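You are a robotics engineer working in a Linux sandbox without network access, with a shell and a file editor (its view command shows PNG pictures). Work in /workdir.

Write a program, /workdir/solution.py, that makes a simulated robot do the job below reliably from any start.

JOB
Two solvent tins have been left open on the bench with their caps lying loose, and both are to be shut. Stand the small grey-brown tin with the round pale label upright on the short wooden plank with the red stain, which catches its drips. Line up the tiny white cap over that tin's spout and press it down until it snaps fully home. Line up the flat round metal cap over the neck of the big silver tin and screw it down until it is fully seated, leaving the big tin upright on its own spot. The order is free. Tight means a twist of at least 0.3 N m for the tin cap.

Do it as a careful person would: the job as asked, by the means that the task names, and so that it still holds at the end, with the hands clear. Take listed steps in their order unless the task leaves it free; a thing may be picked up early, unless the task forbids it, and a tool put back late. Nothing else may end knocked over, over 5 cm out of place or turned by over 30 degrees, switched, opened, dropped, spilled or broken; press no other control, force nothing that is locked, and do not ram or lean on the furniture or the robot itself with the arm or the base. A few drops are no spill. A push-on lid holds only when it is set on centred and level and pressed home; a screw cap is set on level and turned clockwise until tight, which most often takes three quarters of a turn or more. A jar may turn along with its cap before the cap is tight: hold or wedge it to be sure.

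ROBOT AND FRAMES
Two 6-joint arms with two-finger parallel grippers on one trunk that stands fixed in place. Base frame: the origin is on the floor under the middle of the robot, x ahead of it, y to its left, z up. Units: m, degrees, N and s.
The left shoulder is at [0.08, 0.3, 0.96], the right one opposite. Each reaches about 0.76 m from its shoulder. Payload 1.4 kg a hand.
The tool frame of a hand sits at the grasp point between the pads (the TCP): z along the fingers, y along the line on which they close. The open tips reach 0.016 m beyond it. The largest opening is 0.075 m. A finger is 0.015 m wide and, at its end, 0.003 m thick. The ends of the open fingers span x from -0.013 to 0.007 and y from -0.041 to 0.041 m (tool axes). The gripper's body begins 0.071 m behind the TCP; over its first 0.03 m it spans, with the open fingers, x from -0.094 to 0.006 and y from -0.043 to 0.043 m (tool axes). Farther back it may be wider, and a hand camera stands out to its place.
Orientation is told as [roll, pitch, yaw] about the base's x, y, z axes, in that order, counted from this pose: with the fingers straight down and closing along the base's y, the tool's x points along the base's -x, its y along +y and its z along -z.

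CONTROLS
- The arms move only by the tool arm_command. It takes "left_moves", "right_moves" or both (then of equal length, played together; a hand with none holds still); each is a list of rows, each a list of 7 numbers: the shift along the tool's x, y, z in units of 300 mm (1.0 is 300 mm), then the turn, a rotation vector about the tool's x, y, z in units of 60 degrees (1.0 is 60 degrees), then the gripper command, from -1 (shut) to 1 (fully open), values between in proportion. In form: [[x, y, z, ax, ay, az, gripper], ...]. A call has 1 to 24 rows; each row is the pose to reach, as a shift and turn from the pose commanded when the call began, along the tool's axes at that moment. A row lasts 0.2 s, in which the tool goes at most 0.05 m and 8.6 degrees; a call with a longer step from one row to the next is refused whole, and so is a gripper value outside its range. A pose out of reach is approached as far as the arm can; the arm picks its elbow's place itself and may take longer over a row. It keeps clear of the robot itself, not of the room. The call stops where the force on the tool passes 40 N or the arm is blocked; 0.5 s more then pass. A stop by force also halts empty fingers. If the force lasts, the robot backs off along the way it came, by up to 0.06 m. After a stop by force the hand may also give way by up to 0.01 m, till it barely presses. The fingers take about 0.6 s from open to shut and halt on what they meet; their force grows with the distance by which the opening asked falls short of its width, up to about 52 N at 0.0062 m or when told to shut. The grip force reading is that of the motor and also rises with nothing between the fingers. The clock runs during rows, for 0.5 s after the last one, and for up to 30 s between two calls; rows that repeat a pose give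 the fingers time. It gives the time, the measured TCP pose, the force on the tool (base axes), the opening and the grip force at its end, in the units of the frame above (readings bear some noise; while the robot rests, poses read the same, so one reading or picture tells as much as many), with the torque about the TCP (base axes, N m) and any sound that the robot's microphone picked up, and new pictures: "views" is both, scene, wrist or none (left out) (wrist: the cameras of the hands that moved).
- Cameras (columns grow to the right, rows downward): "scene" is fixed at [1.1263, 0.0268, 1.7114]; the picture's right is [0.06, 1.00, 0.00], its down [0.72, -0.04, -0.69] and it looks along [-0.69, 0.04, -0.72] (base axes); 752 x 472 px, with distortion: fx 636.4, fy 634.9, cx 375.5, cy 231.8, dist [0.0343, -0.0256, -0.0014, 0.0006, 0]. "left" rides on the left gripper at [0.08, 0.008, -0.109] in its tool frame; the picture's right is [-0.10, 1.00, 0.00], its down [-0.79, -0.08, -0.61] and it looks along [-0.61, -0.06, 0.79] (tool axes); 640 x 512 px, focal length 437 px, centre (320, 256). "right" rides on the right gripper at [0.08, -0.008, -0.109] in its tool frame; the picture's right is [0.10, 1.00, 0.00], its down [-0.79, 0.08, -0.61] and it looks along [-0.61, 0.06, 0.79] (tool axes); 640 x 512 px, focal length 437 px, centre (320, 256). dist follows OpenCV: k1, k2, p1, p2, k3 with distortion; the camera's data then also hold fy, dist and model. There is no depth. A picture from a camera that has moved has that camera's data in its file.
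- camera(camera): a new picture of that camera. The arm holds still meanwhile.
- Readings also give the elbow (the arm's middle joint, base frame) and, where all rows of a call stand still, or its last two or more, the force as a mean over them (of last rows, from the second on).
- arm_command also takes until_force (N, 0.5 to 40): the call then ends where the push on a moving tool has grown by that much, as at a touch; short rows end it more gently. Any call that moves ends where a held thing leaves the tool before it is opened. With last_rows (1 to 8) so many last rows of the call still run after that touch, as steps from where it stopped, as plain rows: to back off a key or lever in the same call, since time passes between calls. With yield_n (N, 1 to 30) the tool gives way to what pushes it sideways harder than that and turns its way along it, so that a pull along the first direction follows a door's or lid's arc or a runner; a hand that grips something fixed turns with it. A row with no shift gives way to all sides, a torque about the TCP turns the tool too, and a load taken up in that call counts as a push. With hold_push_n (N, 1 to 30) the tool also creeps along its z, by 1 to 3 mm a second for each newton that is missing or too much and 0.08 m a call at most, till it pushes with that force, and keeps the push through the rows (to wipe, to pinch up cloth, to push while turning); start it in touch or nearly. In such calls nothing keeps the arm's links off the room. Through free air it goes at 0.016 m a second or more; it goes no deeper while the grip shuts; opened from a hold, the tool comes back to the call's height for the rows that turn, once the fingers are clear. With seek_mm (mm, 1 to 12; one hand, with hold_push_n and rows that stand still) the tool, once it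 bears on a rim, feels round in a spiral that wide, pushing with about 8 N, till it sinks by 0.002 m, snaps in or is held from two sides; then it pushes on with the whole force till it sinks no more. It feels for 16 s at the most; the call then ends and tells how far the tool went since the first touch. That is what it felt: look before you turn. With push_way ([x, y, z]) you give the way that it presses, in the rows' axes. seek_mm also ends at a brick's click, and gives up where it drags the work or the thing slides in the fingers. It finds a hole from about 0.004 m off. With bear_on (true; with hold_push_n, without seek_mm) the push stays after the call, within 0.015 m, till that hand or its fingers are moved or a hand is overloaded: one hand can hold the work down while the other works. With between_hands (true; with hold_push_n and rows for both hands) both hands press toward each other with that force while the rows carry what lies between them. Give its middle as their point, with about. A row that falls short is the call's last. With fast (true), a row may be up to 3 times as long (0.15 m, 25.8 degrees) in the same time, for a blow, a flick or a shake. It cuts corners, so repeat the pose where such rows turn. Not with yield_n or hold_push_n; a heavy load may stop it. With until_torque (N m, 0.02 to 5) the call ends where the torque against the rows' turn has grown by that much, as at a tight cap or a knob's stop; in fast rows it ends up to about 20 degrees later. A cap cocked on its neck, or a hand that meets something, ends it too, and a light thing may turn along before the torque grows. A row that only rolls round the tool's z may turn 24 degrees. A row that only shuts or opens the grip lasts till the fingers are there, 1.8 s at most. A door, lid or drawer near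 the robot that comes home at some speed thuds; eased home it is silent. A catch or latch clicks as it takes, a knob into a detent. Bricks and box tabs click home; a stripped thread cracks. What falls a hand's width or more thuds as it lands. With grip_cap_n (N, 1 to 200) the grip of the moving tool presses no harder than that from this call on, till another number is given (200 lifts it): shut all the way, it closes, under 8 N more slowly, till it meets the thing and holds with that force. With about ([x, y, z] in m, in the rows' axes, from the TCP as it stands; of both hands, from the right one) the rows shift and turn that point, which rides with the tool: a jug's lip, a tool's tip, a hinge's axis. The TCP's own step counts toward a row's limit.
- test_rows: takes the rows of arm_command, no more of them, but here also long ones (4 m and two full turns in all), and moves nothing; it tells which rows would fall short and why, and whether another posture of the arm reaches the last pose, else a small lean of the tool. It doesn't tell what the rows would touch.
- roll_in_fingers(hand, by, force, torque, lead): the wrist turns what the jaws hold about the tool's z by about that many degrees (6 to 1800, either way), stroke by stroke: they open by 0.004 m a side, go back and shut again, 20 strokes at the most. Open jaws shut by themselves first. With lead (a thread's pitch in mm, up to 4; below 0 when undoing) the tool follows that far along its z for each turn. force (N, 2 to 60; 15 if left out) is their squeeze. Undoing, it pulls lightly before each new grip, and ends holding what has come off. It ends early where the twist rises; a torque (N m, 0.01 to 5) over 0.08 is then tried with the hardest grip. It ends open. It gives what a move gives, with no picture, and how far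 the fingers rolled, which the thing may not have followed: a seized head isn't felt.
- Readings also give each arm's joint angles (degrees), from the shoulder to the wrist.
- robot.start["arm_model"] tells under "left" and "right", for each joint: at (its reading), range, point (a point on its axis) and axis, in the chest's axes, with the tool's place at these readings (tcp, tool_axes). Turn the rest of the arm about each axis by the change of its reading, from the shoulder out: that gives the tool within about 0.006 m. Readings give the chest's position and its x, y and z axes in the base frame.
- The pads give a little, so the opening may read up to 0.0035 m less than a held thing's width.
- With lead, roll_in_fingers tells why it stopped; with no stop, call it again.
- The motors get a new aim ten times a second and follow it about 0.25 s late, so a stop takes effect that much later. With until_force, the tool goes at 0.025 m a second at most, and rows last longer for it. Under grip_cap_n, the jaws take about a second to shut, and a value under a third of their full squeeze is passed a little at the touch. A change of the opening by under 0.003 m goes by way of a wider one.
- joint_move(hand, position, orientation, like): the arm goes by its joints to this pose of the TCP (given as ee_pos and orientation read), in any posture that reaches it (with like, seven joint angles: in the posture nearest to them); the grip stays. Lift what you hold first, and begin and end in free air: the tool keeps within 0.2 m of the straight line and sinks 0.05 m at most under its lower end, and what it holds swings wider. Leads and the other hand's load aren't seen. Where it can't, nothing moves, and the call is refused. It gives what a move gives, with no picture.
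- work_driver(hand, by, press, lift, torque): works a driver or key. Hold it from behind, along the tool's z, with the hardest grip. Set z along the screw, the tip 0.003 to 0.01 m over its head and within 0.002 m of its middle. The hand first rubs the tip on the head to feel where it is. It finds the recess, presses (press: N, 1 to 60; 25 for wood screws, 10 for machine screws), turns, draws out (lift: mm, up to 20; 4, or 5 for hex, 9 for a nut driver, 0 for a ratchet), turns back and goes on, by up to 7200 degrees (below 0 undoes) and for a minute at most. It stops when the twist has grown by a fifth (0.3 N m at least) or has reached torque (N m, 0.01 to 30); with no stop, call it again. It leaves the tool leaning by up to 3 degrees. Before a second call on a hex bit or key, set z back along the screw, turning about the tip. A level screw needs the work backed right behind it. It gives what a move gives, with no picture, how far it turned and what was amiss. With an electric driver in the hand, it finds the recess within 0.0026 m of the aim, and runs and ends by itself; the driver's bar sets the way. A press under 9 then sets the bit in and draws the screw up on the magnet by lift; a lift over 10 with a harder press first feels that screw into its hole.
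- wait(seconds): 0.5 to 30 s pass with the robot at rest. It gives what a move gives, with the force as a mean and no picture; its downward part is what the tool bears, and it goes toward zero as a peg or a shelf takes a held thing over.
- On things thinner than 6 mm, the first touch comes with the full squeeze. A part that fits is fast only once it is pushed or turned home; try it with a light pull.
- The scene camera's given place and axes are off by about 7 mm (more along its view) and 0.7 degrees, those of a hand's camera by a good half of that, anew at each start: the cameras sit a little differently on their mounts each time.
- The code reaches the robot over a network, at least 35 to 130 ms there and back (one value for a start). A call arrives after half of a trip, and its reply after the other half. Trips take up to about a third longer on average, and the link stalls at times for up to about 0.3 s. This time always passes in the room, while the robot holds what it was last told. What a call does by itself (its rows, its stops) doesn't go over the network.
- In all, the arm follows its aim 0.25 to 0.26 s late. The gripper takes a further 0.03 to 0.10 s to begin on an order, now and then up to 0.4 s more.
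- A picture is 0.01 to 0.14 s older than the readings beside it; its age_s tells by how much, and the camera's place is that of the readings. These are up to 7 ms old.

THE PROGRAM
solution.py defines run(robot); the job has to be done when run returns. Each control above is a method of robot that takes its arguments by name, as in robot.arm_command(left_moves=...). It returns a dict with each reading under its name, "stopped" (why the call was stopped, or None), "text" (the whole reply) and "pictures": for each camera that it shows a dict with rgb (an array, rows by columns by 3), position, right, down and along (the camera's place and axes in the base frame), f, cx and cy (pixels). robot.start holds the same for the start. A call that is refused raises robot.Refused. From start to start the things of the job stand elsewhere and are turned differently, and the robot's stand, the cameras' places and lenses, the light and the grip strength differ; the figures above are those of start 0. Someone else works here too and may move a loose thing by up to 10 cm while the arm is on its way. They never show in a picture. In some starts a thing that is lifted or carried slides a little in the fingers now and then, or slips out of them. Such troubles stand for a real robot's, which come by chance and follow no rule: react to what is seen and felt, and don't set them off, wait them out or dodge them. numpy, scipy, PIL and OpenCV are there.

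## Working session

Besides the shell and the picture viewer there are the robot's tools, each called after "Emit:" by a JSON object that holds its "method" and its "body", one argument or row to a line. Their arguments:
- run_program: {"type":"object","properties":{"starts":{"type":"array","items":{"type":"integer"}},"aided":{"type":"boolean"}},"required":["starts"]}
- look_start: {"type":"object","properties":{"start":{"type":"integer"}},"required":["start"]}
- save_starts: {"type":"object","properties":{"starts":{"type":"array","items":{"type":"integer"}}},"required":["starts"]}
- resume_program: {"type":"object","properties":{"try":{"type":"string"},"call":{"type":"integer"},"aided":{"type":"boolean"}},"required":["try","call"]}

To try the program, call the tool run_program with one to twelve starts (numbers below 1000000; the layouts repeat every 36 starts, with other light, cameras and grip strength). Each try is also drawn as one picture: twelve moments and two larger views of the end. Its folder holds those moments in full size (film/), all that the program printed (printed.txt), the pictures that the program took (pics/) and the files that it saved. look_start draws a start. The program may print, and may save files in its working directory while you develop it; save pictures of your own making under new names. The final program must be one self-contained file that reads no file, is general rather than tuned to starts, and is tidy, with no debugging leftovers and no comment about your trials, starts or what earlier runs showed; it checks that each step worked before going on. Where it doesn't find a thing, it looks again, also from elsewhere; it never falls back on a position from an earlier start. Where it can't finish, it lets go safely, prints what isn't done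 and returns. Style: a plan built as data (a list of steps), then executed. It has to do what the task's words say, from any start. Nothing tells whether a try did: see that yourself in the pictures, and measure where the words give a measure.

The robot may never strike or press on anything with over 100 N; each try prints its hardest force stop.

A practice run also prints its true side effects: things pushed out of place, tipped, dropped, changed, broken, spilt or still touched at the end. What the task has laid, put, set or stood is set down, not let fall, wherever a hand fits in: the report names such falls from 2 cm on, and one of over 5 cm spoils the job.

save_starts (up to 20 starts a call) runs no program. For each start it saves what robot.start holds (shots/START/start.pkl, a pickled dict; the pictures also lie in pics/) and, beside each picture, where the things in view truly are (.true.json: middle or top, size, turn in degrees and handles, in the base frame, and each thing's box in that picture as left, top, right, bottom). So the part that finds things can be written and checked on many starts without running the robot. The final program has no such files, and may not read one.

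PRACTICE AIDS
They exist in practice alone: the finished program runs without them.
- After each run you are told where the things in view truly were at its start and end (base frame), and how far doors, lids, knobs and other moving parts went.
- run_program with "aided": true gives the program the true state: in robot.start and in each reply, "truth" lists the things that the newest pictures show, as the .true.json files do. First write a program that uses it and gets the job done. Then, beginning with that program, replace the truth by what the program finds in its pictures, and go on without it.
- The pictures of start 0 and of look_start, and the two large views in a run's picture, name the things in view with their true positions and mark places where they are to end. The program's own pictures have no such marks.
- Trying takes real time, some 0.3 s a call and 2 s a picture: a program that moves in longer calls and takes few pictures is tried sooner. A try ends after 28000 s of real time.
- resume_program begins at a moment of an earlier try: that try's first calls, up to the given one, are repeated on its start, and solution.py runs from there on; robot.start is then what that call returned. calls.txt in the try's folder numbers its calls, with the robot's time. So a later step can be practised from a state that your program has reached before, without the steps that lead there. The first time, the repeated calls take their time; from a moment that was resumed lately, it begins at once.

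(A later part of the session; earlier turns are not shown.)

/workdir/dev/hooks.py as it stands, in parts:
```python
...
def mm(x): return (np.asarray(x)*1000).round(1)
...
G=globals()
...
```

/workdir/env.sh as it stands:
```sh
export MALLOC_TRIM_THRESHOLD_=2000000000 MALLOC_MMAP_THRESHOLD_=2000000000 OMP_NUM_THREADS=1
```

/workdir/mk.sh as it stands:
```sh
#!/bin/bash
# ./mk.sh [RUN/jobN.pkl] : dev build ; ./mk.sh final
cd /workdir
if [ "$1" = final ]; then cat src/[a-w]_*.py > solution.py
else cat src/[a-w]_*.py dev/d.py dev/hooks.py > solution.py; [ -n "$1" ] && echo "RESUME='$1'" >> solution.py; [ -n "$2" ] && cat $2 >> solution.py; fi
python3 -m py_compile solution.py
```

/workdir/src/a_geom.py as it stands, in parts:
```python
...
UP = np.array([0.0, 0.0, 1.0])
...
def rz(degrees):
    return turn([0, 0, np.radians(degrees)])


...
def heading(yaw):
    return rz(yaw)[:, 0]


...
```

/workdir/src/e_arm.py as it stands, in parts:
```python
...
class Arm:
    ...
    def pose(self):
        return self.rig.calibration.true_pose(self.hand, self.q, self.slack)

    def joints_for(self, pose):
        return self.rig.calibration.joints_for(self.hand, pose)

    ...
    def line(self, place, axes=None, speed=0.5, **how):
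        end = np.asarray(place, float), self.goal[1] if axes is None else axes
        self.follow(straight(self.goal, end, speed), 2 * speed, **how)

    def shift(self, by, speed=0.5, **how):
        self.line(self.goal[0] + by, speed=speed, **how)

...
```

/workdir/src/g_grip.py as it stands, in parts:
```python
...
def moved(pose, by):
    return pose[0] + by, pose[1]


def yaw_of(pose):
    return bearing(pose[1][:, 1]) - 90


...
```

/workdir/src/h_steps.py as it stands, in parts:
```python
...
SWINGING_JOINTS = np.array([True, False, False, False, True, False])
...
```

```bash
cd /workdir; grep -v "match" runs/024_start26/log.txt | cut -c1-150 | sed -n '3,200p' | awk 'NR<75 || NR>95'
```

```text
32[35] FOUND bench 0.8973 edge 0.398 big tin [ 546. -169.  897.] -90 s0.51; small tin [526.  31. 898.] 90 s0.52; plank [503. 311. 897.] 70 s0.56; meta
32[35] STEP press the white cap home on the small tin
32[35] move_in left white cap [471. 103. 918.] yaw -26 pitch 40 margin 66
40[76]   grasp white cap 0.012 dp [ 1.5  2.5 -1.5]
44[90]   watch right [ 459.  -26. 1048.] yaw -263 pitch 73
48[93]   OFFSET [-0.3  0.9 11.8] dp [0.  1.9 0.2] roll 0.0 spout cap:[[0.52, 0.031, 1.044], -95.0, 0, [1.036, 1.052]]
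52[95]   OFFSET [0.6 0.1 3.5] dp [ 0.7  1.9 -1. ] roll -0.6 spout cap:[[0.521, 0.03, 1.035], -94.0, 1, [1.027, 1.044]]
53[98]     ~ l F 0.0 tw 0.0 yaw -29 dp [0.9 1.7 0.2] dR [-0.   0.3  0.1] T -0.05 w 0.0123 f [5.2, -3.1, 3.8]
54[100]     ~ l F 0.0 tw 0.0 yaw -29 dp [1.3 1.5 1.8] dR [-0.1  0.1  0.1] T -0.03 w 0.0124 f [8.0, -4.7, 5.2]
55[101]     press 5 [0.8 1.3 1.8]
56[103]     press 9 [1.1 1.3 1.9]
   >> 57 heard: snap
57[106]     press 13 [0.1 1.8 2.3]
58[108]     press 17 [-1.3  2.4  1.2]
59[109]     ~ l F 0.0 tw 0.0 yaw -29 dp [-0.4  0.9  0.3] dR [-0.1  0.5  0. ] T 0.01 w 0.0124 f [-9.8, 5.1, -4.4]
59[109]   release left
61[112]     ~ l F 0.0 tw 0.0 yaw -29 dp [1.5 0.2 2.7] dR [-0.3  0.   0.1] T -0.03 w 0.0401 f [5.4, -2.4, 2.5]
68[128] STEP stand the small tin on the plank
68[128] move_in left small tin [525.  31. 972.] yaw 0 pitch 45 margin 44
75[140]   grasp small tin 0.0458 dp [-0.2 -0.1  0.9]
80[158]   watch right [ 508.  233. 1013.] yaw 79 pitch 72
85[164]     ~ l F 0.0 tw 0.0 yaw 1 dp [3.3 0.7 3.8] dR [-0.1 -1.1 -0.1] T -0.01 w 0.0458 f [4.7, 0.2, 5.9]
85[164]   release left
87[167]     ~ l F 0.0 tw 0.0 yaw 1 dp [2.9 0.3 6.5] dR [-0.2 -1.   0.1] T 0.0 w 0.0747 f [4.3, 0.5, 1.8]
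Trouble with 'stand the small tin on the plank': the left arm has no clear way.
89[169]     ~ l F 0.0 tw 0.0 yaw 1 dp [1.1 0.5 2.1] dR [ 0.1 -0.3 -0.3] T 0.0 w 0.0747 f [0.6, -0.2, 2.2]
89[169]   release left
91[172]     ~ l F 0.0 tw 0.0 yaw 1 dp [2.1 2.6 6.1] dR [-0.  -0.9  0.3] T 0.04 w 0.0747 f [3.2, -0.8, 2.5]
92[172]     ~ r F 0.0 tw 0.0 yaw 79 dp [ 0.3 -1.  -2. ] dR [ 0.1 -0.1  0.1] T -0.04 w 0.0752 f [-3.4, -4.1, -0.4]
92[172]   release right
94[176]     ~ r F 0.0 tw 0.0 yaw 79 dp [ 0.5 -1.  -5.9] dR [-0.2  0.4 -0.1] T -0.07 w 0.0752 f [5.8, 6.1, 1.0]
127[229] FOUND bench 0.8973 edge 0.398 big tin [ 546. -169.  897.] -90 s0.52; small tin [505. 311. 918.] 94 s0.38; plank [503. 311. 898.] 70 s0.54; me
127[229] STEP set the metal cap on the big tin's neck
127[229] move_in right metal cap [481. -72. 916.] yaw 29 pitch 46 margin 65
134[252]   grasp metal cap 0.0297 dp [-0.3  1.5 -1.7]
139[270]   watch left [ 491. -116. 1076.] yaw -138 pitch 59
143[272]   OFFSET [-1.9 -2.  11.2] dp [-1.6 -1.6 -0.3] roll 0.0 tin cap:[[0.538, -0.198, 1.103], -106.0, 1, [1.097, 1.109]]
147[276]   OFFSET [ 2.2 -1.7  2.2] dp [ 0.6 -2.5 -2.5] roll 1.6 tin cap:[[0.543, -0.196, 1.093], -108.0, 1, [1.087, 1.1]]
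151[279]   OFFSET [-0.5  4.   3.9] dp [ 0.   0.7 -1.8] roll 0.0 tin cap:[[0.539, -0.191, 1.096], -107.0, 0, [1.09, 1.102]]
155[282]   OFFSET [-0.9  0.5  5.1] dp [-1.3  1.1 -1.6] roll 0.0 tin cap:[[0.539, -0.195, 1.096], -107.0, 0, [1.09, 1.102]]
159[286]   OFFSET [ 1.7 -0.4  4.8] dp [ 1.  -0.8 -0.8] roll -0.4 tin cap:[[0.542, -0.197, 1.095], -107.0, 0, [1.089, 1.102]]
163[289]   OFFSET [-0.7 -1.9  2.6] dp [-0.3 -0.9 -2. ] roll -0.0 tin cap:[[0.539, -0.197, 1.094], -107.0, 0, [1.088, 1.1]]
167[293]   OFFSET [-1.3  0.   5.3] dp [-1.2 -0.9 -0.8] roll 1.5 tin cap:[[0.538, -0.196, 1.097], -109.0, 2, [1.09, 1.103]]
171[296]   OFFSET [ 2.  -0.5  5. ] dp [ 0.8 -1.1  0.3] roll 1.4 tin cap:[[0.542, -0.195, 1.096], -108.0, 1, [1.09, 1.103]]
175[300]   OFFSET [-0.9  0.1  2.2] dp [-0.4 -0.9 -0.9] roll 1.8 tin cap:[[0.539, -0.195, 1.094], -109.0, 2, [1.087, 1.1]]
176[303]     ~ r F 0.0 tw 0.0 yaw 9 dp [ 1.1 -1.8  3.3] dR [ 0.3 -0.6 -0. ] T -0.04 w 0.0297 f [9.8, 2.1, 5.9]
177[303]     ~ r F 3 tw 0.0 yaw 9 dp [ 1.2 -1.9  1.8] dR [-0.  -0.5 -0.1] T 0.05 w 0.0297 f [-0.3, -0.2, 4.9]
178[304]     ~ r F 0.0 tw 0.0 yaw 9 dp [ 1.4 -0.3  2.5] dR [-0.5 -0.7 -0.1] T 0.02 w 0.0297 f [1.6, -0.1, 3.6]
178[304]   release right
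180[307]     ~ r F 0.0 tw 0.0 yaw 9 dp [-0.7  0.4  1.4] dR [ 0.1 -0.6 -0.2] T 0.08 w 0.0549 f [2.3, -0.2, -0.6]
187[321] STEP screw the metal cap tight
187[321] move_in left big tin [ 546. -135. 1031.] yaw -90 pitch 78 margin 12
196[335]   grasp big tin 0.052 dp [-0.5 -0.   0.7]
196[335]   stroke (50, 45, -40)
196[335] move_in right metal cap [ 542. -199. 1093.] yaw 57 pitch 50 margin 16
203[346]   grasp metal cap 0.03 dp [ 0.7  0.5 -1.3]
204[347]     ~ r F 4 tw 0.0 yaw 47 dp [-0.   0.8 -2. ] dR [ 0.2  0.1 -0.1] T 0.11 w 0.03 f [8.5, -0.7, 8.8]
205[348]     ~ r F 4 tw 0.0 yaw 37 dp [ 0.1  0.7 -2.2] dR [0.1 0.3 0.2] T 0.12 w 0.03 f [9.6, 0.3, 8.9]
206[350]     ~ r F 4 tw 0.0 yaw 27 dp [ 0.1  0.3 -2.4] dR [0.1 0.4 0.6] T 0.08 w 0.03 f [4.9, -0.1, 6.4]
207[351]     ~ r F 4 tw 0.0 yaw 17 dp [ 0.3  0.8 -2.8] dR [0.1 0.4 0.5] T 0.09 w 0.03 f [4.9, 0.1, 4.9]
208[352]     ~ r F 4 tw 0.0 yaw 7 dp [ 0.2  0.7 -3.1] dR [0.1 0.4 0.1] T 0.1 w 0.03 f [-5.2, -2.0, 0.5]
209[353]     ~ r F 4 tw 0.0 yaw -3 dp [ 0.   1.  -2.9] dR [0.2 0.6 0.2] T 0.13 w 0.03 f [-2.8, -1.3, 1.7]
210[354]     ~ r F 4 tw 0.0 yaw -13 dp [ 0.2  1.3 -3. ] dR [0.2 0.4 0.5] T 0.11 w 0.03 f [-4.8, -1.9, -0.1]
211[356]     ~ r F 4 tw 0.0 yaw -23 dp [ 0.4  1.3 -3.1] dR [0.1 0.4 0.3] T 0.11 w 0.03 f [-7.1, -4.6, 0.0]
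212[356]     ~ r F 4 tw 0.0 yaw -28 dp [ 0.4  1.3 -3.2] dR [0.1 0.4 0.4] T 0.08 w 0.03 f [-5.6, -2.9, 0.8]
213[357]     ~ r F 0.0 tw 0.0 yaw -28 dp [ 0.6  0.9 -2.5] dR [0.1 0.1 0.3] T 0.02 w 0.03 f [-0.2, 0.0, -2.3]
219[368]   grasp metal cap 0.03 dp [-0.5  0.2 -1.2]
220[369]     ~ r F 4 tw 0.0 yaw 47 dp [-1.  -0.5 -2.1] dR [0.2 0.5 0.2] T 0.11 w 0.03 f [-6.9, 0.4, 0.5]
221[370]     ~ r F 4 tw 0.0 yaw 37 dp [-1.3  0.3 -2.3] dR [0.1 0.7 0.4] T 0.12 w 0.03 f [5.4, -1.8, 9.4]
222[371]     ~ r F 4 tw 0.0 yaw 27 dp [-1.2 -0.1 -2.4] dR [0.2 0.7 0.1] T 0.1 w 0.03 f [1.2, -0.3, 3.5]
223[372]     ~ r F 4 tw 0.0 yaw 17 dp [-1.6  0.7 -2.1] dR [0.1 0.8 0.4] T 0.08 w 0.03 f [6.2, 0.2, 8.0]
224[374]     ~ r F 4 tw 0.0 yaw 7 dp [-1.2  0.6 -2.9] dR [0.1 0.9 0.4] T 0.17 w 0.03 f [-7.3, -2.8, -0.2]
225[375]     ~ r F 4 tw 0.0 yaw -3 dp [-1.3  0.9 -2.7] dR [-0.1  0.6  0.4] T 0.08 w 0.03 f [-4.5, -1.6, 1.4]
226[376]     ~ r F 4 tw 0.0 yaw -13 dp [-1.3  1.5 -2.7] dR [-0.   0.6  0.7] T 0.09 w 0.03 f [-6.1, -2.0, 0.4]
258[418]     ~ r F 4 tw 0.0 yaw 27 dp [ 0.1  1.6 -2.2] dR [-0.5 -0.4  2.3] T 0.54 w 0.03 f [5.3, -0.8, 5.6]
259[419]     ~ r F 4 tw 0.0 yaw 23 dp [ 0.1  1.5 -2.1] dR [-0.8 -0.2  2.1] T 0.48 w 0.03 f [7.1, -0.4, 7.6]
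260[420]     ~ r F 4 tw 0.0 yaw 19 dp [ 1.   1.7 -2.5] dR [-0.8 -0.2  2.3] T 0.58 w 0.0299 f [-2.8, -3.1, 0.8]
261[421]     ~ r F 4 tw 0.0 yaw 15 dp [ 0.8  1.4 -2.5] dR [-0.6  0.   1.5] T 0.38 w 0.0298 f [1.5, -0.2, 2.6]
262[422]     ~ r F 4 tw 0.0 yaw 11 dp [ 0.4  1.3 -2.8] dR [-0.5  0.2  1.9] T 0.48 w 0.0296 f [1.8, -1.1, 2.8]
263[423]     ~ r F 4 tw 0.0 yaw 7 dp [ 0.3  1.2 -2.6] dR [-0.8  0.4  2.3] T 0.57 w 0.03 f [-4.7, -2.1, 1.2]
264[424]     ~ r F 4 tw 0.0 yaw 3 dp [ 0.1  1.1 -2.6] dR [-1.   0.2  2.7] T 0.7 w 0.0301 f [-5.8, -4.8, -0.7]
265[425]     ~ r F 0.0 tw 0.0 yaw 3 dp [ 0.4  0.9 -1.7] dR [-0.9  0.2  2.4] T 0.55 w 0.0301 f [-6.8, -2.9, 0.1]
265[425]   release right
267[428]     ~ r F 0.0 tw 0.0 yaw 3 dp [1.  0.6 2.9] dR [-0.  -0.4  0. ] T 0.06 w 0.055 f [4.5, 0.8, 2.8]
267[428]   release left
269[432]     ~ l F 0.0 tw 0.0 yaw -90 dp [-0.5  0.3 -6. ] dR [0.4 0.7 0.4] T 0.06 w 0.0749 f [7.8, -4.3, 1.5]
303[475] FOUND bench 0.8973 edge 0.398 big tin [ 546. -169.  897.] -91 s0.44; small tin [505. 311. 918.] 94 s0.39; plank [503. 311. 898.] 70 s0.54; me
```

```bash
cd /workdir && grep -E "^2(4[5-9]|5[0-8])\[" runs/024_start26/log.txt | grep -v match| cut -c1-130; echo; grep -v "match" runs/024_start9/log.txt | cut -c1-135 | sed -n '3,200p' | grep -vE "release|F 0.0" | head -90
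```

```text
245[401]     ~ r F 4 tw 0.0 yaw -28 dp [-1.   1.7 -3.3] dR [0.2 1.3 1.4] T 0.34 w 0.0301 f [-6.1, -4.9, -0.4]
246[402]     ~ r F 0.0 tw 0.0 yaw -28 dp [-0.8  1.6 -2.2] dR [-0.2  0.6  1.2] T 0.37 w 0.0301 f [8.5, 2.8, 4.8]
252[412]   grasp metal cap 0.0299 dp [ 0.1  0.4 -0.7]
253[414]     ~ r F 4 tw 0.0 yaw 47 dp [-0.8 -0.  -1.7] dR [-0.1 -0.2  1.3] T 0.45 w 0.0298 f [9.8, -1.1, 9.4]
254[415]     ~ r F 4 tw 0.0 yaw 43 dp [-0.6  0.2 -2.1] dR [-0.2 -0.1  1.9] T 0.5 w 0.0298 f [4.0, -1.1, 5.7]
255[416]     ~ r F 4 tw 0.0 yaw 39 dp [-0.1  1.  -2.3] dR [-0.4 -0.3  1.7] T 0.46 w 0.0298 f [2.1, -0.7, 4.6]
256[416]     ~ r F 4 tw 0.0 yaw 35 dp [ 0.5  1.3 -2.1] dR [-0.6 -0.3  2.2] T 0.5 w 0.0298 f [6.6, -0.9, 7.1]
257[418]     ~ r F 4 tw 0.0 yaw 31 dp [ 0.1  1.5 -2.1] dR [-0.4 -0.6  2.4] T 0.54 w 0.0299 f [5.0, -0.1, 6.1]
258[418]     ~ r F 4 tw 0.0 yaw 27 dp [ 0.1  1.6 -2.2] dR [-0.5 -0.4  2.3] T 0.54 w 0.03 f [5.3, -0.8, 5.6]

32[36] FOUND bench 0.8982 edge 0.529 big tin [ 682. -118.  898.] -90 s0.51; small tin [660.  82. 898.] 87 s0.52; plank [736. 304. 898.]
32[36] STEP press the white cap home on the small tin
32[36] move_in left white cap [602. 154. 917.] yaw -15 pitch 58 margin 72
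39[76]   grasp white cap 0.0122 dp [-0.1 -0.5 -1.2]
43[90]   watch right [ 617.   24. 1088.] yaw 53 pitch 88
47[92]   OFFSET [-1.   2.2 12.5] dp [-0.8  0.4  0.9] roll 0.0 spout cap:[[0.669, 0.082, 1.045], -95.0, 0, [1.037, 1.053]]
51[96]   OFFSET [ 0.9 -0.8  0.7] dp [ 0.2  1.6 -1.9] roll -1.9 spout cap:[[0.671, 0.081, 1.033], -93.0, 2, [1.025, 1.041]]
55[99]   OFFSET [-2.  -0.4  0.1] dp [-1.5 -0.6 -4.7] roll 0.0 spout cap:[[0.668, 0.08, 1.033], -93.0, 1, [1.025, 1.041]]
59[103]   OFFSET [ 0.4 -0.8  4.2] dp [-1.2 -0.7 -3.9] roll 0.3 spout cap:[[0.67, 0.079, 1.037], -94.0, 1, [1.029, 1.046]]
63[107]   OFFSET [ 0.7 -0.4 10.1] dp [-1.2 -0.8  0.7] roll 0.3 spout cap:[[0.67, 0.079, 1.043], -94.0, 1, [1.035, 1.052]]
67[110]   OFFSET [-0.8 -0.2  0.5] dp [-1.4 -1.  -2.9] roll 0.7 spout cap:[[0.669, 0.08, 1.033], -94.0, 1, [1.025, 1.041]]
70[116]     press 5 [-0.6 -0.6 -0.3]
71[118]     press 9 [-1.8 -0.2  0.1]
   >> 72 heard: snap
72[121]     press 13 [-3.  -0.1 -1. ]
73[124]     press 17 [-2.2 -0.1 -2.7]
83[144] STEP stand the small tin on the plank
83[144] move_in left small tin [657.  82. 971.] yaw -3 pitch 60 margin 38
91[158]   grasp small tin 0.0463 dp [ 0.7 -0.5  0.4]
96[177]   watch right [ 632.  134. 1008.] yaw -257 pitch 73
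110[204] STEP set the metal cap on the big tin's neck
110[204] move_in right metal cap [612. -21. 913.] yaw 17 pitch 67 margin 60
118[217]   grasp metal cap 0.0297 dp [ 0.3 -0.3 -0.3]
123[234]   watch left [ 638.  -87. 1140.] yaw -59 pitch 88
127[237]   OFFSET [-2.9  1.2 12.7] dp [-2.3  0.8  0.2] roll 0.0 tin cap:[[0.687, -0.145, 1.104], -92.0, 0, [1.098, 1.111]]
131[240]   OFFSET [2.3 0.  1.6] dp [-0.1  0.2 -2.5] roll -1.2 tin cap:[[0.692, -0.145, 1.092], -92.0, 1, [1.086, 1.099]]
135[244]   OFFSET [-0.4 -1.5  0.7] dp [-0.2  0.6 -5.3] roll -1.3 tin cap:[[0.689, -0.145, 1.092], -92.0, 1, [1.085, 1.098]]
139[248]   OFFSET [-0.1 -0.2  5.2] dp [-0.1 -0.7 -3.3] roll 0.0 tin cap:[[0.69, -0.145, 1.097], -92.0, 1, [1.091, 1.103]]
141[253]     ~ r F 3 tw 0.0 yaw 15 dp [-0.2 -1.1 -1.4] dR [0.  0.3 0.1] T 0.03 w 0.0297 f [-2.6, 0.0, -1.0]
151[274] STEP screw the metal cap tight
151[274]   stroke (80, 45, -45)
151[274] move_in right metal cap [ 676. -152. 1088.] yaw 59 pitch 80 margin 12
158[287]   grasp metal cap 0.03 dp [-0.2 -0.2 -0.4]
159[288]     ~ r F 8 tw 0.0 yaw 49 dp [ 0.5 -1.1 -3.9] dR [ 0.2  1.  -0. ] T 0.06 w 0.03 f [6.7, 0.4, 9.0]
160[290]     ~ r F 8 tw 0.0 yaw 39 dp [ 0.4 -0.9 -4.7] dR [0.3 0.9 0.1] T 0.16 w 0.03 f [0.7, -1.0, 7.1]
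161[291]     ~ r F 8 tw 0.0 yaw 29 dp [-0.1 -0.9 -4.5] dR [ 0.2  0.8 -0.4] T 0.09 w 0.03 f [6.0, 0.3, 8.0]
162[292]     ~ r F 8 tw 0.0 yaw 19 dp [-0.  -0.8 -4.8] dR [ 0.3  0.7 -0.4] T 0.08 w 0.03 f [3.8, 0.1, 7.6]
Trouble with 'screw the metal cap tight': a move was stopped: stopped in row 3 (right hand): the arm was blocked; the commanded pose is
198[340] FOUND bench 0.8982 edge 0.529 big tin [ 680. -119.  898.] -91 s0.45; small tin [738. 304. 918.] 90 s0.48; plank [736. 304. 898
198[340] STEP screw the metal cap tight
198[340]   stroke (80, 45, -45)
198[340] move_in right metal cap [ 675. -152. 1090.] yaw 59 pitch 80 margin 12
205[360]   grasp metal cap 0.0297 dp [0.2 0.4 0.4]
206[362]     ~ r F 8 tw 0.0 yaw 49 dp [ 0.6 -0.6 -2.7] dR [-0.   0.7 -0.3] T 0.1 w 0.0297 f [8.0, -0.3, 9.0]
207[363]     ~ r F 8 tw 0.0 yaw 39 dp [ 0.2 -0.4 -3.5] dR [-0.   0.5 -0.2] T 0.1 w 0.0297 f [5.2, -0.3, 9.8]
208[364]     ~ r F 8 tw 0.0 yaw 29 dp [ 0.3 -0.2 -3.6] dR [0.  0.6 0.1] T 0.04 w 0.0297 f [4.6, 1.0, 8.3]
209[365]     ~ r F 8 tw 0.0 yaw 19 dp [ 0.3 -0.5 -3.7] dR [ 0.1  0.3 -0.1] T 0.05 w 0.0297 f [3.9, 0.4, 6.8]
Trouble with 'screw the metal cap tight': a move was stopped: stopped in row 3 (right hand): the arm was blocked; the commanded pose is
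245[411] FOUND bench 0.8982 edge 0.529 big tin [ 680. -119.  898.] -91 s0.45; small tin [738. 304. 918.] 90 s0.47; plank [736. 304. 898
245[411] STEP screw the metal cap tight
245[411]   stroke (80, 45, -45)
245[411] move_in right metal cap [ 675. -153. 1089.] yaw 59 pitch 80 margin 12
253[432]   grasp metal cap 0.0299 dp [ 0.5 -0.3 -0.5]
254[434]     ~ r F 8 tw 0.0 yaw 49 dp [ 0.7 -0.9 -4.2] dR [-0.1  0.4  0.2] T 0.1 w 0.0299 f [7.0, 0.2, 9.5]
255[435]     ~ r F 8 tw 0.0 yaw 39 dp [ 0.5 -0.6 -4.3] dR [-0.   0.4  0.1] T 0.13 w 0.0299 f [3.0, -1.0, 7.2]
256[436]     ~ r F 8 tw 0.0 yaw 29 dp [ 0.2 -0.7 -4.5] dR [-0.3  0.6  0.2] T 0.03 w 0.0299 f [3.9, -0.2, 8.2]
257[438]     ~ r F 8 tw 0.0 yaw 19 dp [ 0.  -0.5 -4.6] dR [-0.4  0.2 -0. ] T 0.08 w 0.0299 f [4.9, -0.3, 8.7]
Trouble with 'screw the metal cap tight': a move was stopped: stopped in row 3 (right hand): the arm was blocked; the commanded pose is
293[484] FOUND bench 0.8982 edge 0.529 big tin [ 680. -120.  898.] -91 s0.45; small tin [738. 304. 918.] 90 s0.48; plank [736. 304. 898
Not done: screw the metal cap tight.
```

```bash
cd /workdir && . env.sh
cat > dev/e16.py <<'E'
def experiment(job):
    arm=[a for a in job.arms if a.held is not None][0]; rng=np.random.default_rng(0)
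    G['P']=lambda *a:None
    arm.shift(.012*UP,.2); base=arm.goal; out=heading(yaw_of(base)); R=rz(yaw_of(base))
    dq=arm.joints_for(moved(base,-.005*UP))-arm.joints_for(base); s=np.sign(dq[1]); print('q',arm.q,'dq',dq,'radial',arm.joints_for(moved(base,.003*out))-arm.joints_for(base))
    for tag,up,rad,sp in [('A',.005,0,.08),('B',.005,.003,.08),('C',.01,.004,.08),('D',.01,.004,.4),('E',.01,0,.4)]:
        D=[];E=[]
        for k in range(9):
            g=base[0]+out*rng.normal()*.001
            arm.line(g+up*UP-s*rad*out,speed=.15,keep=SWINGING_JOINTS); arm.line(g,speed=sp,keep=SWINGING_JOINTS); D.append(mm((arm.pose()[0]-g)@R))
            if k%2==0: arm.shift(-.005*UP,.07,free=False,keep=SWINGING_JOINTS); E.append(mm((arm.pose()[0]-arm.goal[0])@R)-D[-1])
        D=np.array(D)[2:];E=np.array(E); print(tag,'mean',D.mean(0),'sd',D.std(0),'r',D[:,0],'descent r',E[:,0],'z',E[:,2])
E
./mk.sh 024_start26/v143_right.pkl dev/e16.py; ls runs/024_start26/v14* runs/024_start9/v04*
```

```text
runs/024_start26/v140_left.pkl
runs/024_start26/v142_left.pkl
runs/024_start26/v143_right.pkl
runs/024_start26/v146_left.pkl
runs/024_start26/v147_right.pkl
runs/024_start9/v044_right.pkl
runs/024_start9/v046_left.pkl
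runs/024_start9/v047_right.pkl
```

Emit:
{"method": "resume_program", "body": {
  "try": "024_start26",
  "call": 143
}}

```text
start 26: the program ran to its end; ended at 449 s after 116 calls; force stops 0; side effects: thinner tin/cap is still touched; picture: runs/025_start26/film.png
truly, at the start (base frame, m): naphtha tin middle [0.52, 0.03, 0.962], turned -90.0 degrees; finish test plank middle [0.498, 0.31, 0.91], turned -110.0 degrees; thinner tin middle [0.54, -0.17, 0.993], turned -90.0 degrees; spout cap middle [0.47, 0.1, 0.908], turned -90.0 degrees; tin cap middle [0.48, -0.07, 0.906], turned -90.0 degrees; nine volt battery middle [0.71, 0.185, 0.924], turned -90.0 degrees; grimy bridge cover middle [0.725, 0.35, 0.908], turned -78.0 degrees; spare pickup middle [0.73, 0.25, 0.908], turned -82.0 degrees; solder spool middle [0.72, -0.18, 0.917], turned -150.0 degrees
truly, at the end (base frame, m): naphtha tin middle [0.502, 0.31, 0.982], turned -89.0 degrees; finish test plank middle [0.498, 0.31, 0.91], turned -110.0 degrees; thinner tin middle [0.54, -0.17, 0.993], turned -90.0 degrees; tin cap middle [0.538, -0.195, 1.11], turned -106.0 degrees; solder spool middle [0.72, -0.18, 0.917], turned -150.0 degrees; wiring block middle [0.73, -0.085, 0.916], turned -90.0 degrees; black probe lead middle [0.755, -0.002, 0.903]; brass wool pot middle [0.82, -0.19, 0.913], turned -90.0 degrees; iron cord middle [0.755, -0.379, 0.906]; red probe lead middle [0.753, 0.095, 0.903]; soldering iron middle [0.919, -0.268, 0.943], turned -90.0 degrees; nine volt battery middle [0.71, 0.185, 0.924], turned -90.0 degrees; iron stand middle [0.9, -0.265, 0.93], turned -90.0 degrees; nine volt battery middle [0.77, 0.185, 0.924], turned -80.0 degrees
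truly, parts that move: cleaner start button slides from 0 (shut) to 3 (open) mm: -0 at the start, -0 to -0 on the way, -0 at the end
```

```bash
cd /workdir && ./mk.sh 024_start9/v047_right.pkl dev/e16.py; cat runs/025_start26/log.txt
```

```text
q [12.01 24.53 50.54 60.41  0.83 -2.78] dq [ 0.   -0.79  2.45 -1.66 -0.    0.  ] radial [ 0.    0.95 -1.43  0.48 -0.    0.  ]
A mean [ 0.17  1.51 -0.19] sd [0.47 0.24 0.97] r [ 1.   0.6  0.   0.3 -0.5 -0.1 -0.1] descent r [-0.3 -0.7  0.   0.3  0.4] z [ 1.6  3.2 -1.7  0.5 -0.8]
B mean [0.1  2.27 0.69] sd [0.49 0.21 0.44] r [ 0.8 -0.7 -0.2  0.6  0.2 -0.3  0.3] descent r [-0.7 -1.2 -0.1 -0.3 -1.1] z [ 0.7  1.4 -0.3 -0.6  3.3]
C mean [-0.2   1.86  0.21] sd [0.49 0.2  0.44] r [-0.8  0.6 -0.2  0.4 -0.7 -0.5 -0.2] descent r [ 0.   0.5  0.4  0.8 -0.4] z [-1.3  0.  -1.3  0.   0.4]
D mean [0.27 1.91 0.09] sd [0.52 0.2  0.75] r [ 0.4 -0.2 -0.1 -0.4  0.7  1.2  0.3] descent r [ 0.3 -1.2  0.4 -1.3 -0.5] z [0.1 0.6 1.  1.9 2.7]
E mean [-0.06  1.59  0.33] sd [0.41 0.2  1.42] r [-0.7 -0.6  0.3  0.1  0.5 -0.1  0.1] descent r [-0.5  0.1 -0.7 -1.6 -0.4] z [1.5 3.  3.6 1.3 0.6]
```

Emit:
{"method": "resume_program", "body": {
  "try": "024_start9",
  "call": 47
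}}

```text
start 9: the program ran to its end; ended at 322 s after 116 calls; force stops 0; side effects: naphtha tin/cap is still touched; picture: runs/026_start9/film.png
truly, at the start (base frame, m): naphtha tin middle [0.67, 0.08, 0.962], turned -90.0 degrees; finish test plank middle [0.747, 0.302, 0.91], turned -121.0 degrees; thinner tin middle [0.69, -0.12, 0.993], turned -90.0 degrees; spout cap middle [0.62, 0.15, 0.908], turned -90.0 degrees; tin cap middle [0.63, -0.02, 0.906], turned -90.0 degrees
truly, at the end (base frame, m): naphtha tin middle [0.67, 0.08, 0.962], turned -90.0 degrees; finish test plank middle [0.747, 0.302, 0.91], turned -121.0 degrees; thinner tin middle [0.69, -0.12, 0.993], turned -90.0 degrees; spout cap middle [0.667, 0.078, 1.051], turned -98.0 degrees; tin cap middle [0.63, -0.02, 0.906], turned -90.0 degrees; nine volt battery middle [0.86, 0.235, 0.924], turned -90.0 degrees; wiring block middle [0.88, -0.035, 0.916], turned -90.0 degrees; black probe lead middle [0.905, 0.048, 0.903]; red probe lead middle [0.903, 0.145, 0.903]; nine volt battery middle [0.92, 0.235, 0.924], turned -80.0 degrees; spare pickup middle [0.88, 0.3, 0.908], turned -82.0 degrees; brass wool pot middle [0.97, -0.14, 0.913], turned -90.0 degrees; black test probe middle [1.046, 0.022, 0.905], turned -90.0 degrees; grimy bridge cover middle [0.875, 0.4, 0.908], turned -78.0 degrees; red test probe middle [1.046, 0.175, 0.905], turned -90.0 degrees; grimy knob middle [0.95, 0.37, 0.91], turned -90.0 degrees
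```

```bash
cd /workdir && cat runs/026_start9/log.txt
```

```text
q [-20.55  45.33  38.16  33.52   1.03  -0.93] dq [-0.   -0.78  2.59 -1.81  0.   -0.  ] radial [ 0.    1.52 -2.76  1.23 -0.    0.  ]
A mean [-0.07 -2.06 -0.43] sd [0.35 0.67 3.  ] r [-0.1 -0.4  0.3  0.3 -0.1 -0.7  0.2] descent r [-0.9  0.  -0.4  0.   0.1] z [ 0.6 -6.8 -7.6  0.1  2.7]
B mean [ 0.03 -2.49 -0.69] sd [0.44 0.06 0.82] r [-0.4 -0.3  0.2 -0.3  0.8 -0.3  0.5] descent r [-0.2  0.9  0.7 -0.4 -0.4] z [ 0.4  1.7  2.1  1.5 -0.5]
C mean [ 0.2  -2.64  0.9 ] sd [0.65 0.12 0.48] r [ 0.3  0.9 -0.3 -0.4  0.4 -0.7  1.2] descent r [-0.4 -0.2 -0.2  0.2 -1.1] z [ 1.8 -0.2  1.3 -1.4  0.5]
D mean [ 0.01 -2.74  3.1 ] sd [0.52 0.29 3.45] r [ 0.5  0.7 -0.4 -0.2 -0.9  0.   0.4] descent r [-0.8 -0.4  0.7  1.1 -0.4] z [-10.3  -7.5  -9.8  -0.3  -7.7]
E mean [ 0.59 -2.71  2.84] sd [0.61 0.18 3.25] r [ 1.2  0.1 -0.1  1.7  0.5  0.6  0.1] descent r [-0.3 -1.5 -0.2 -1.2 -0.1] z [ 3.8  2.2  1.  -4.2  0.6]
```

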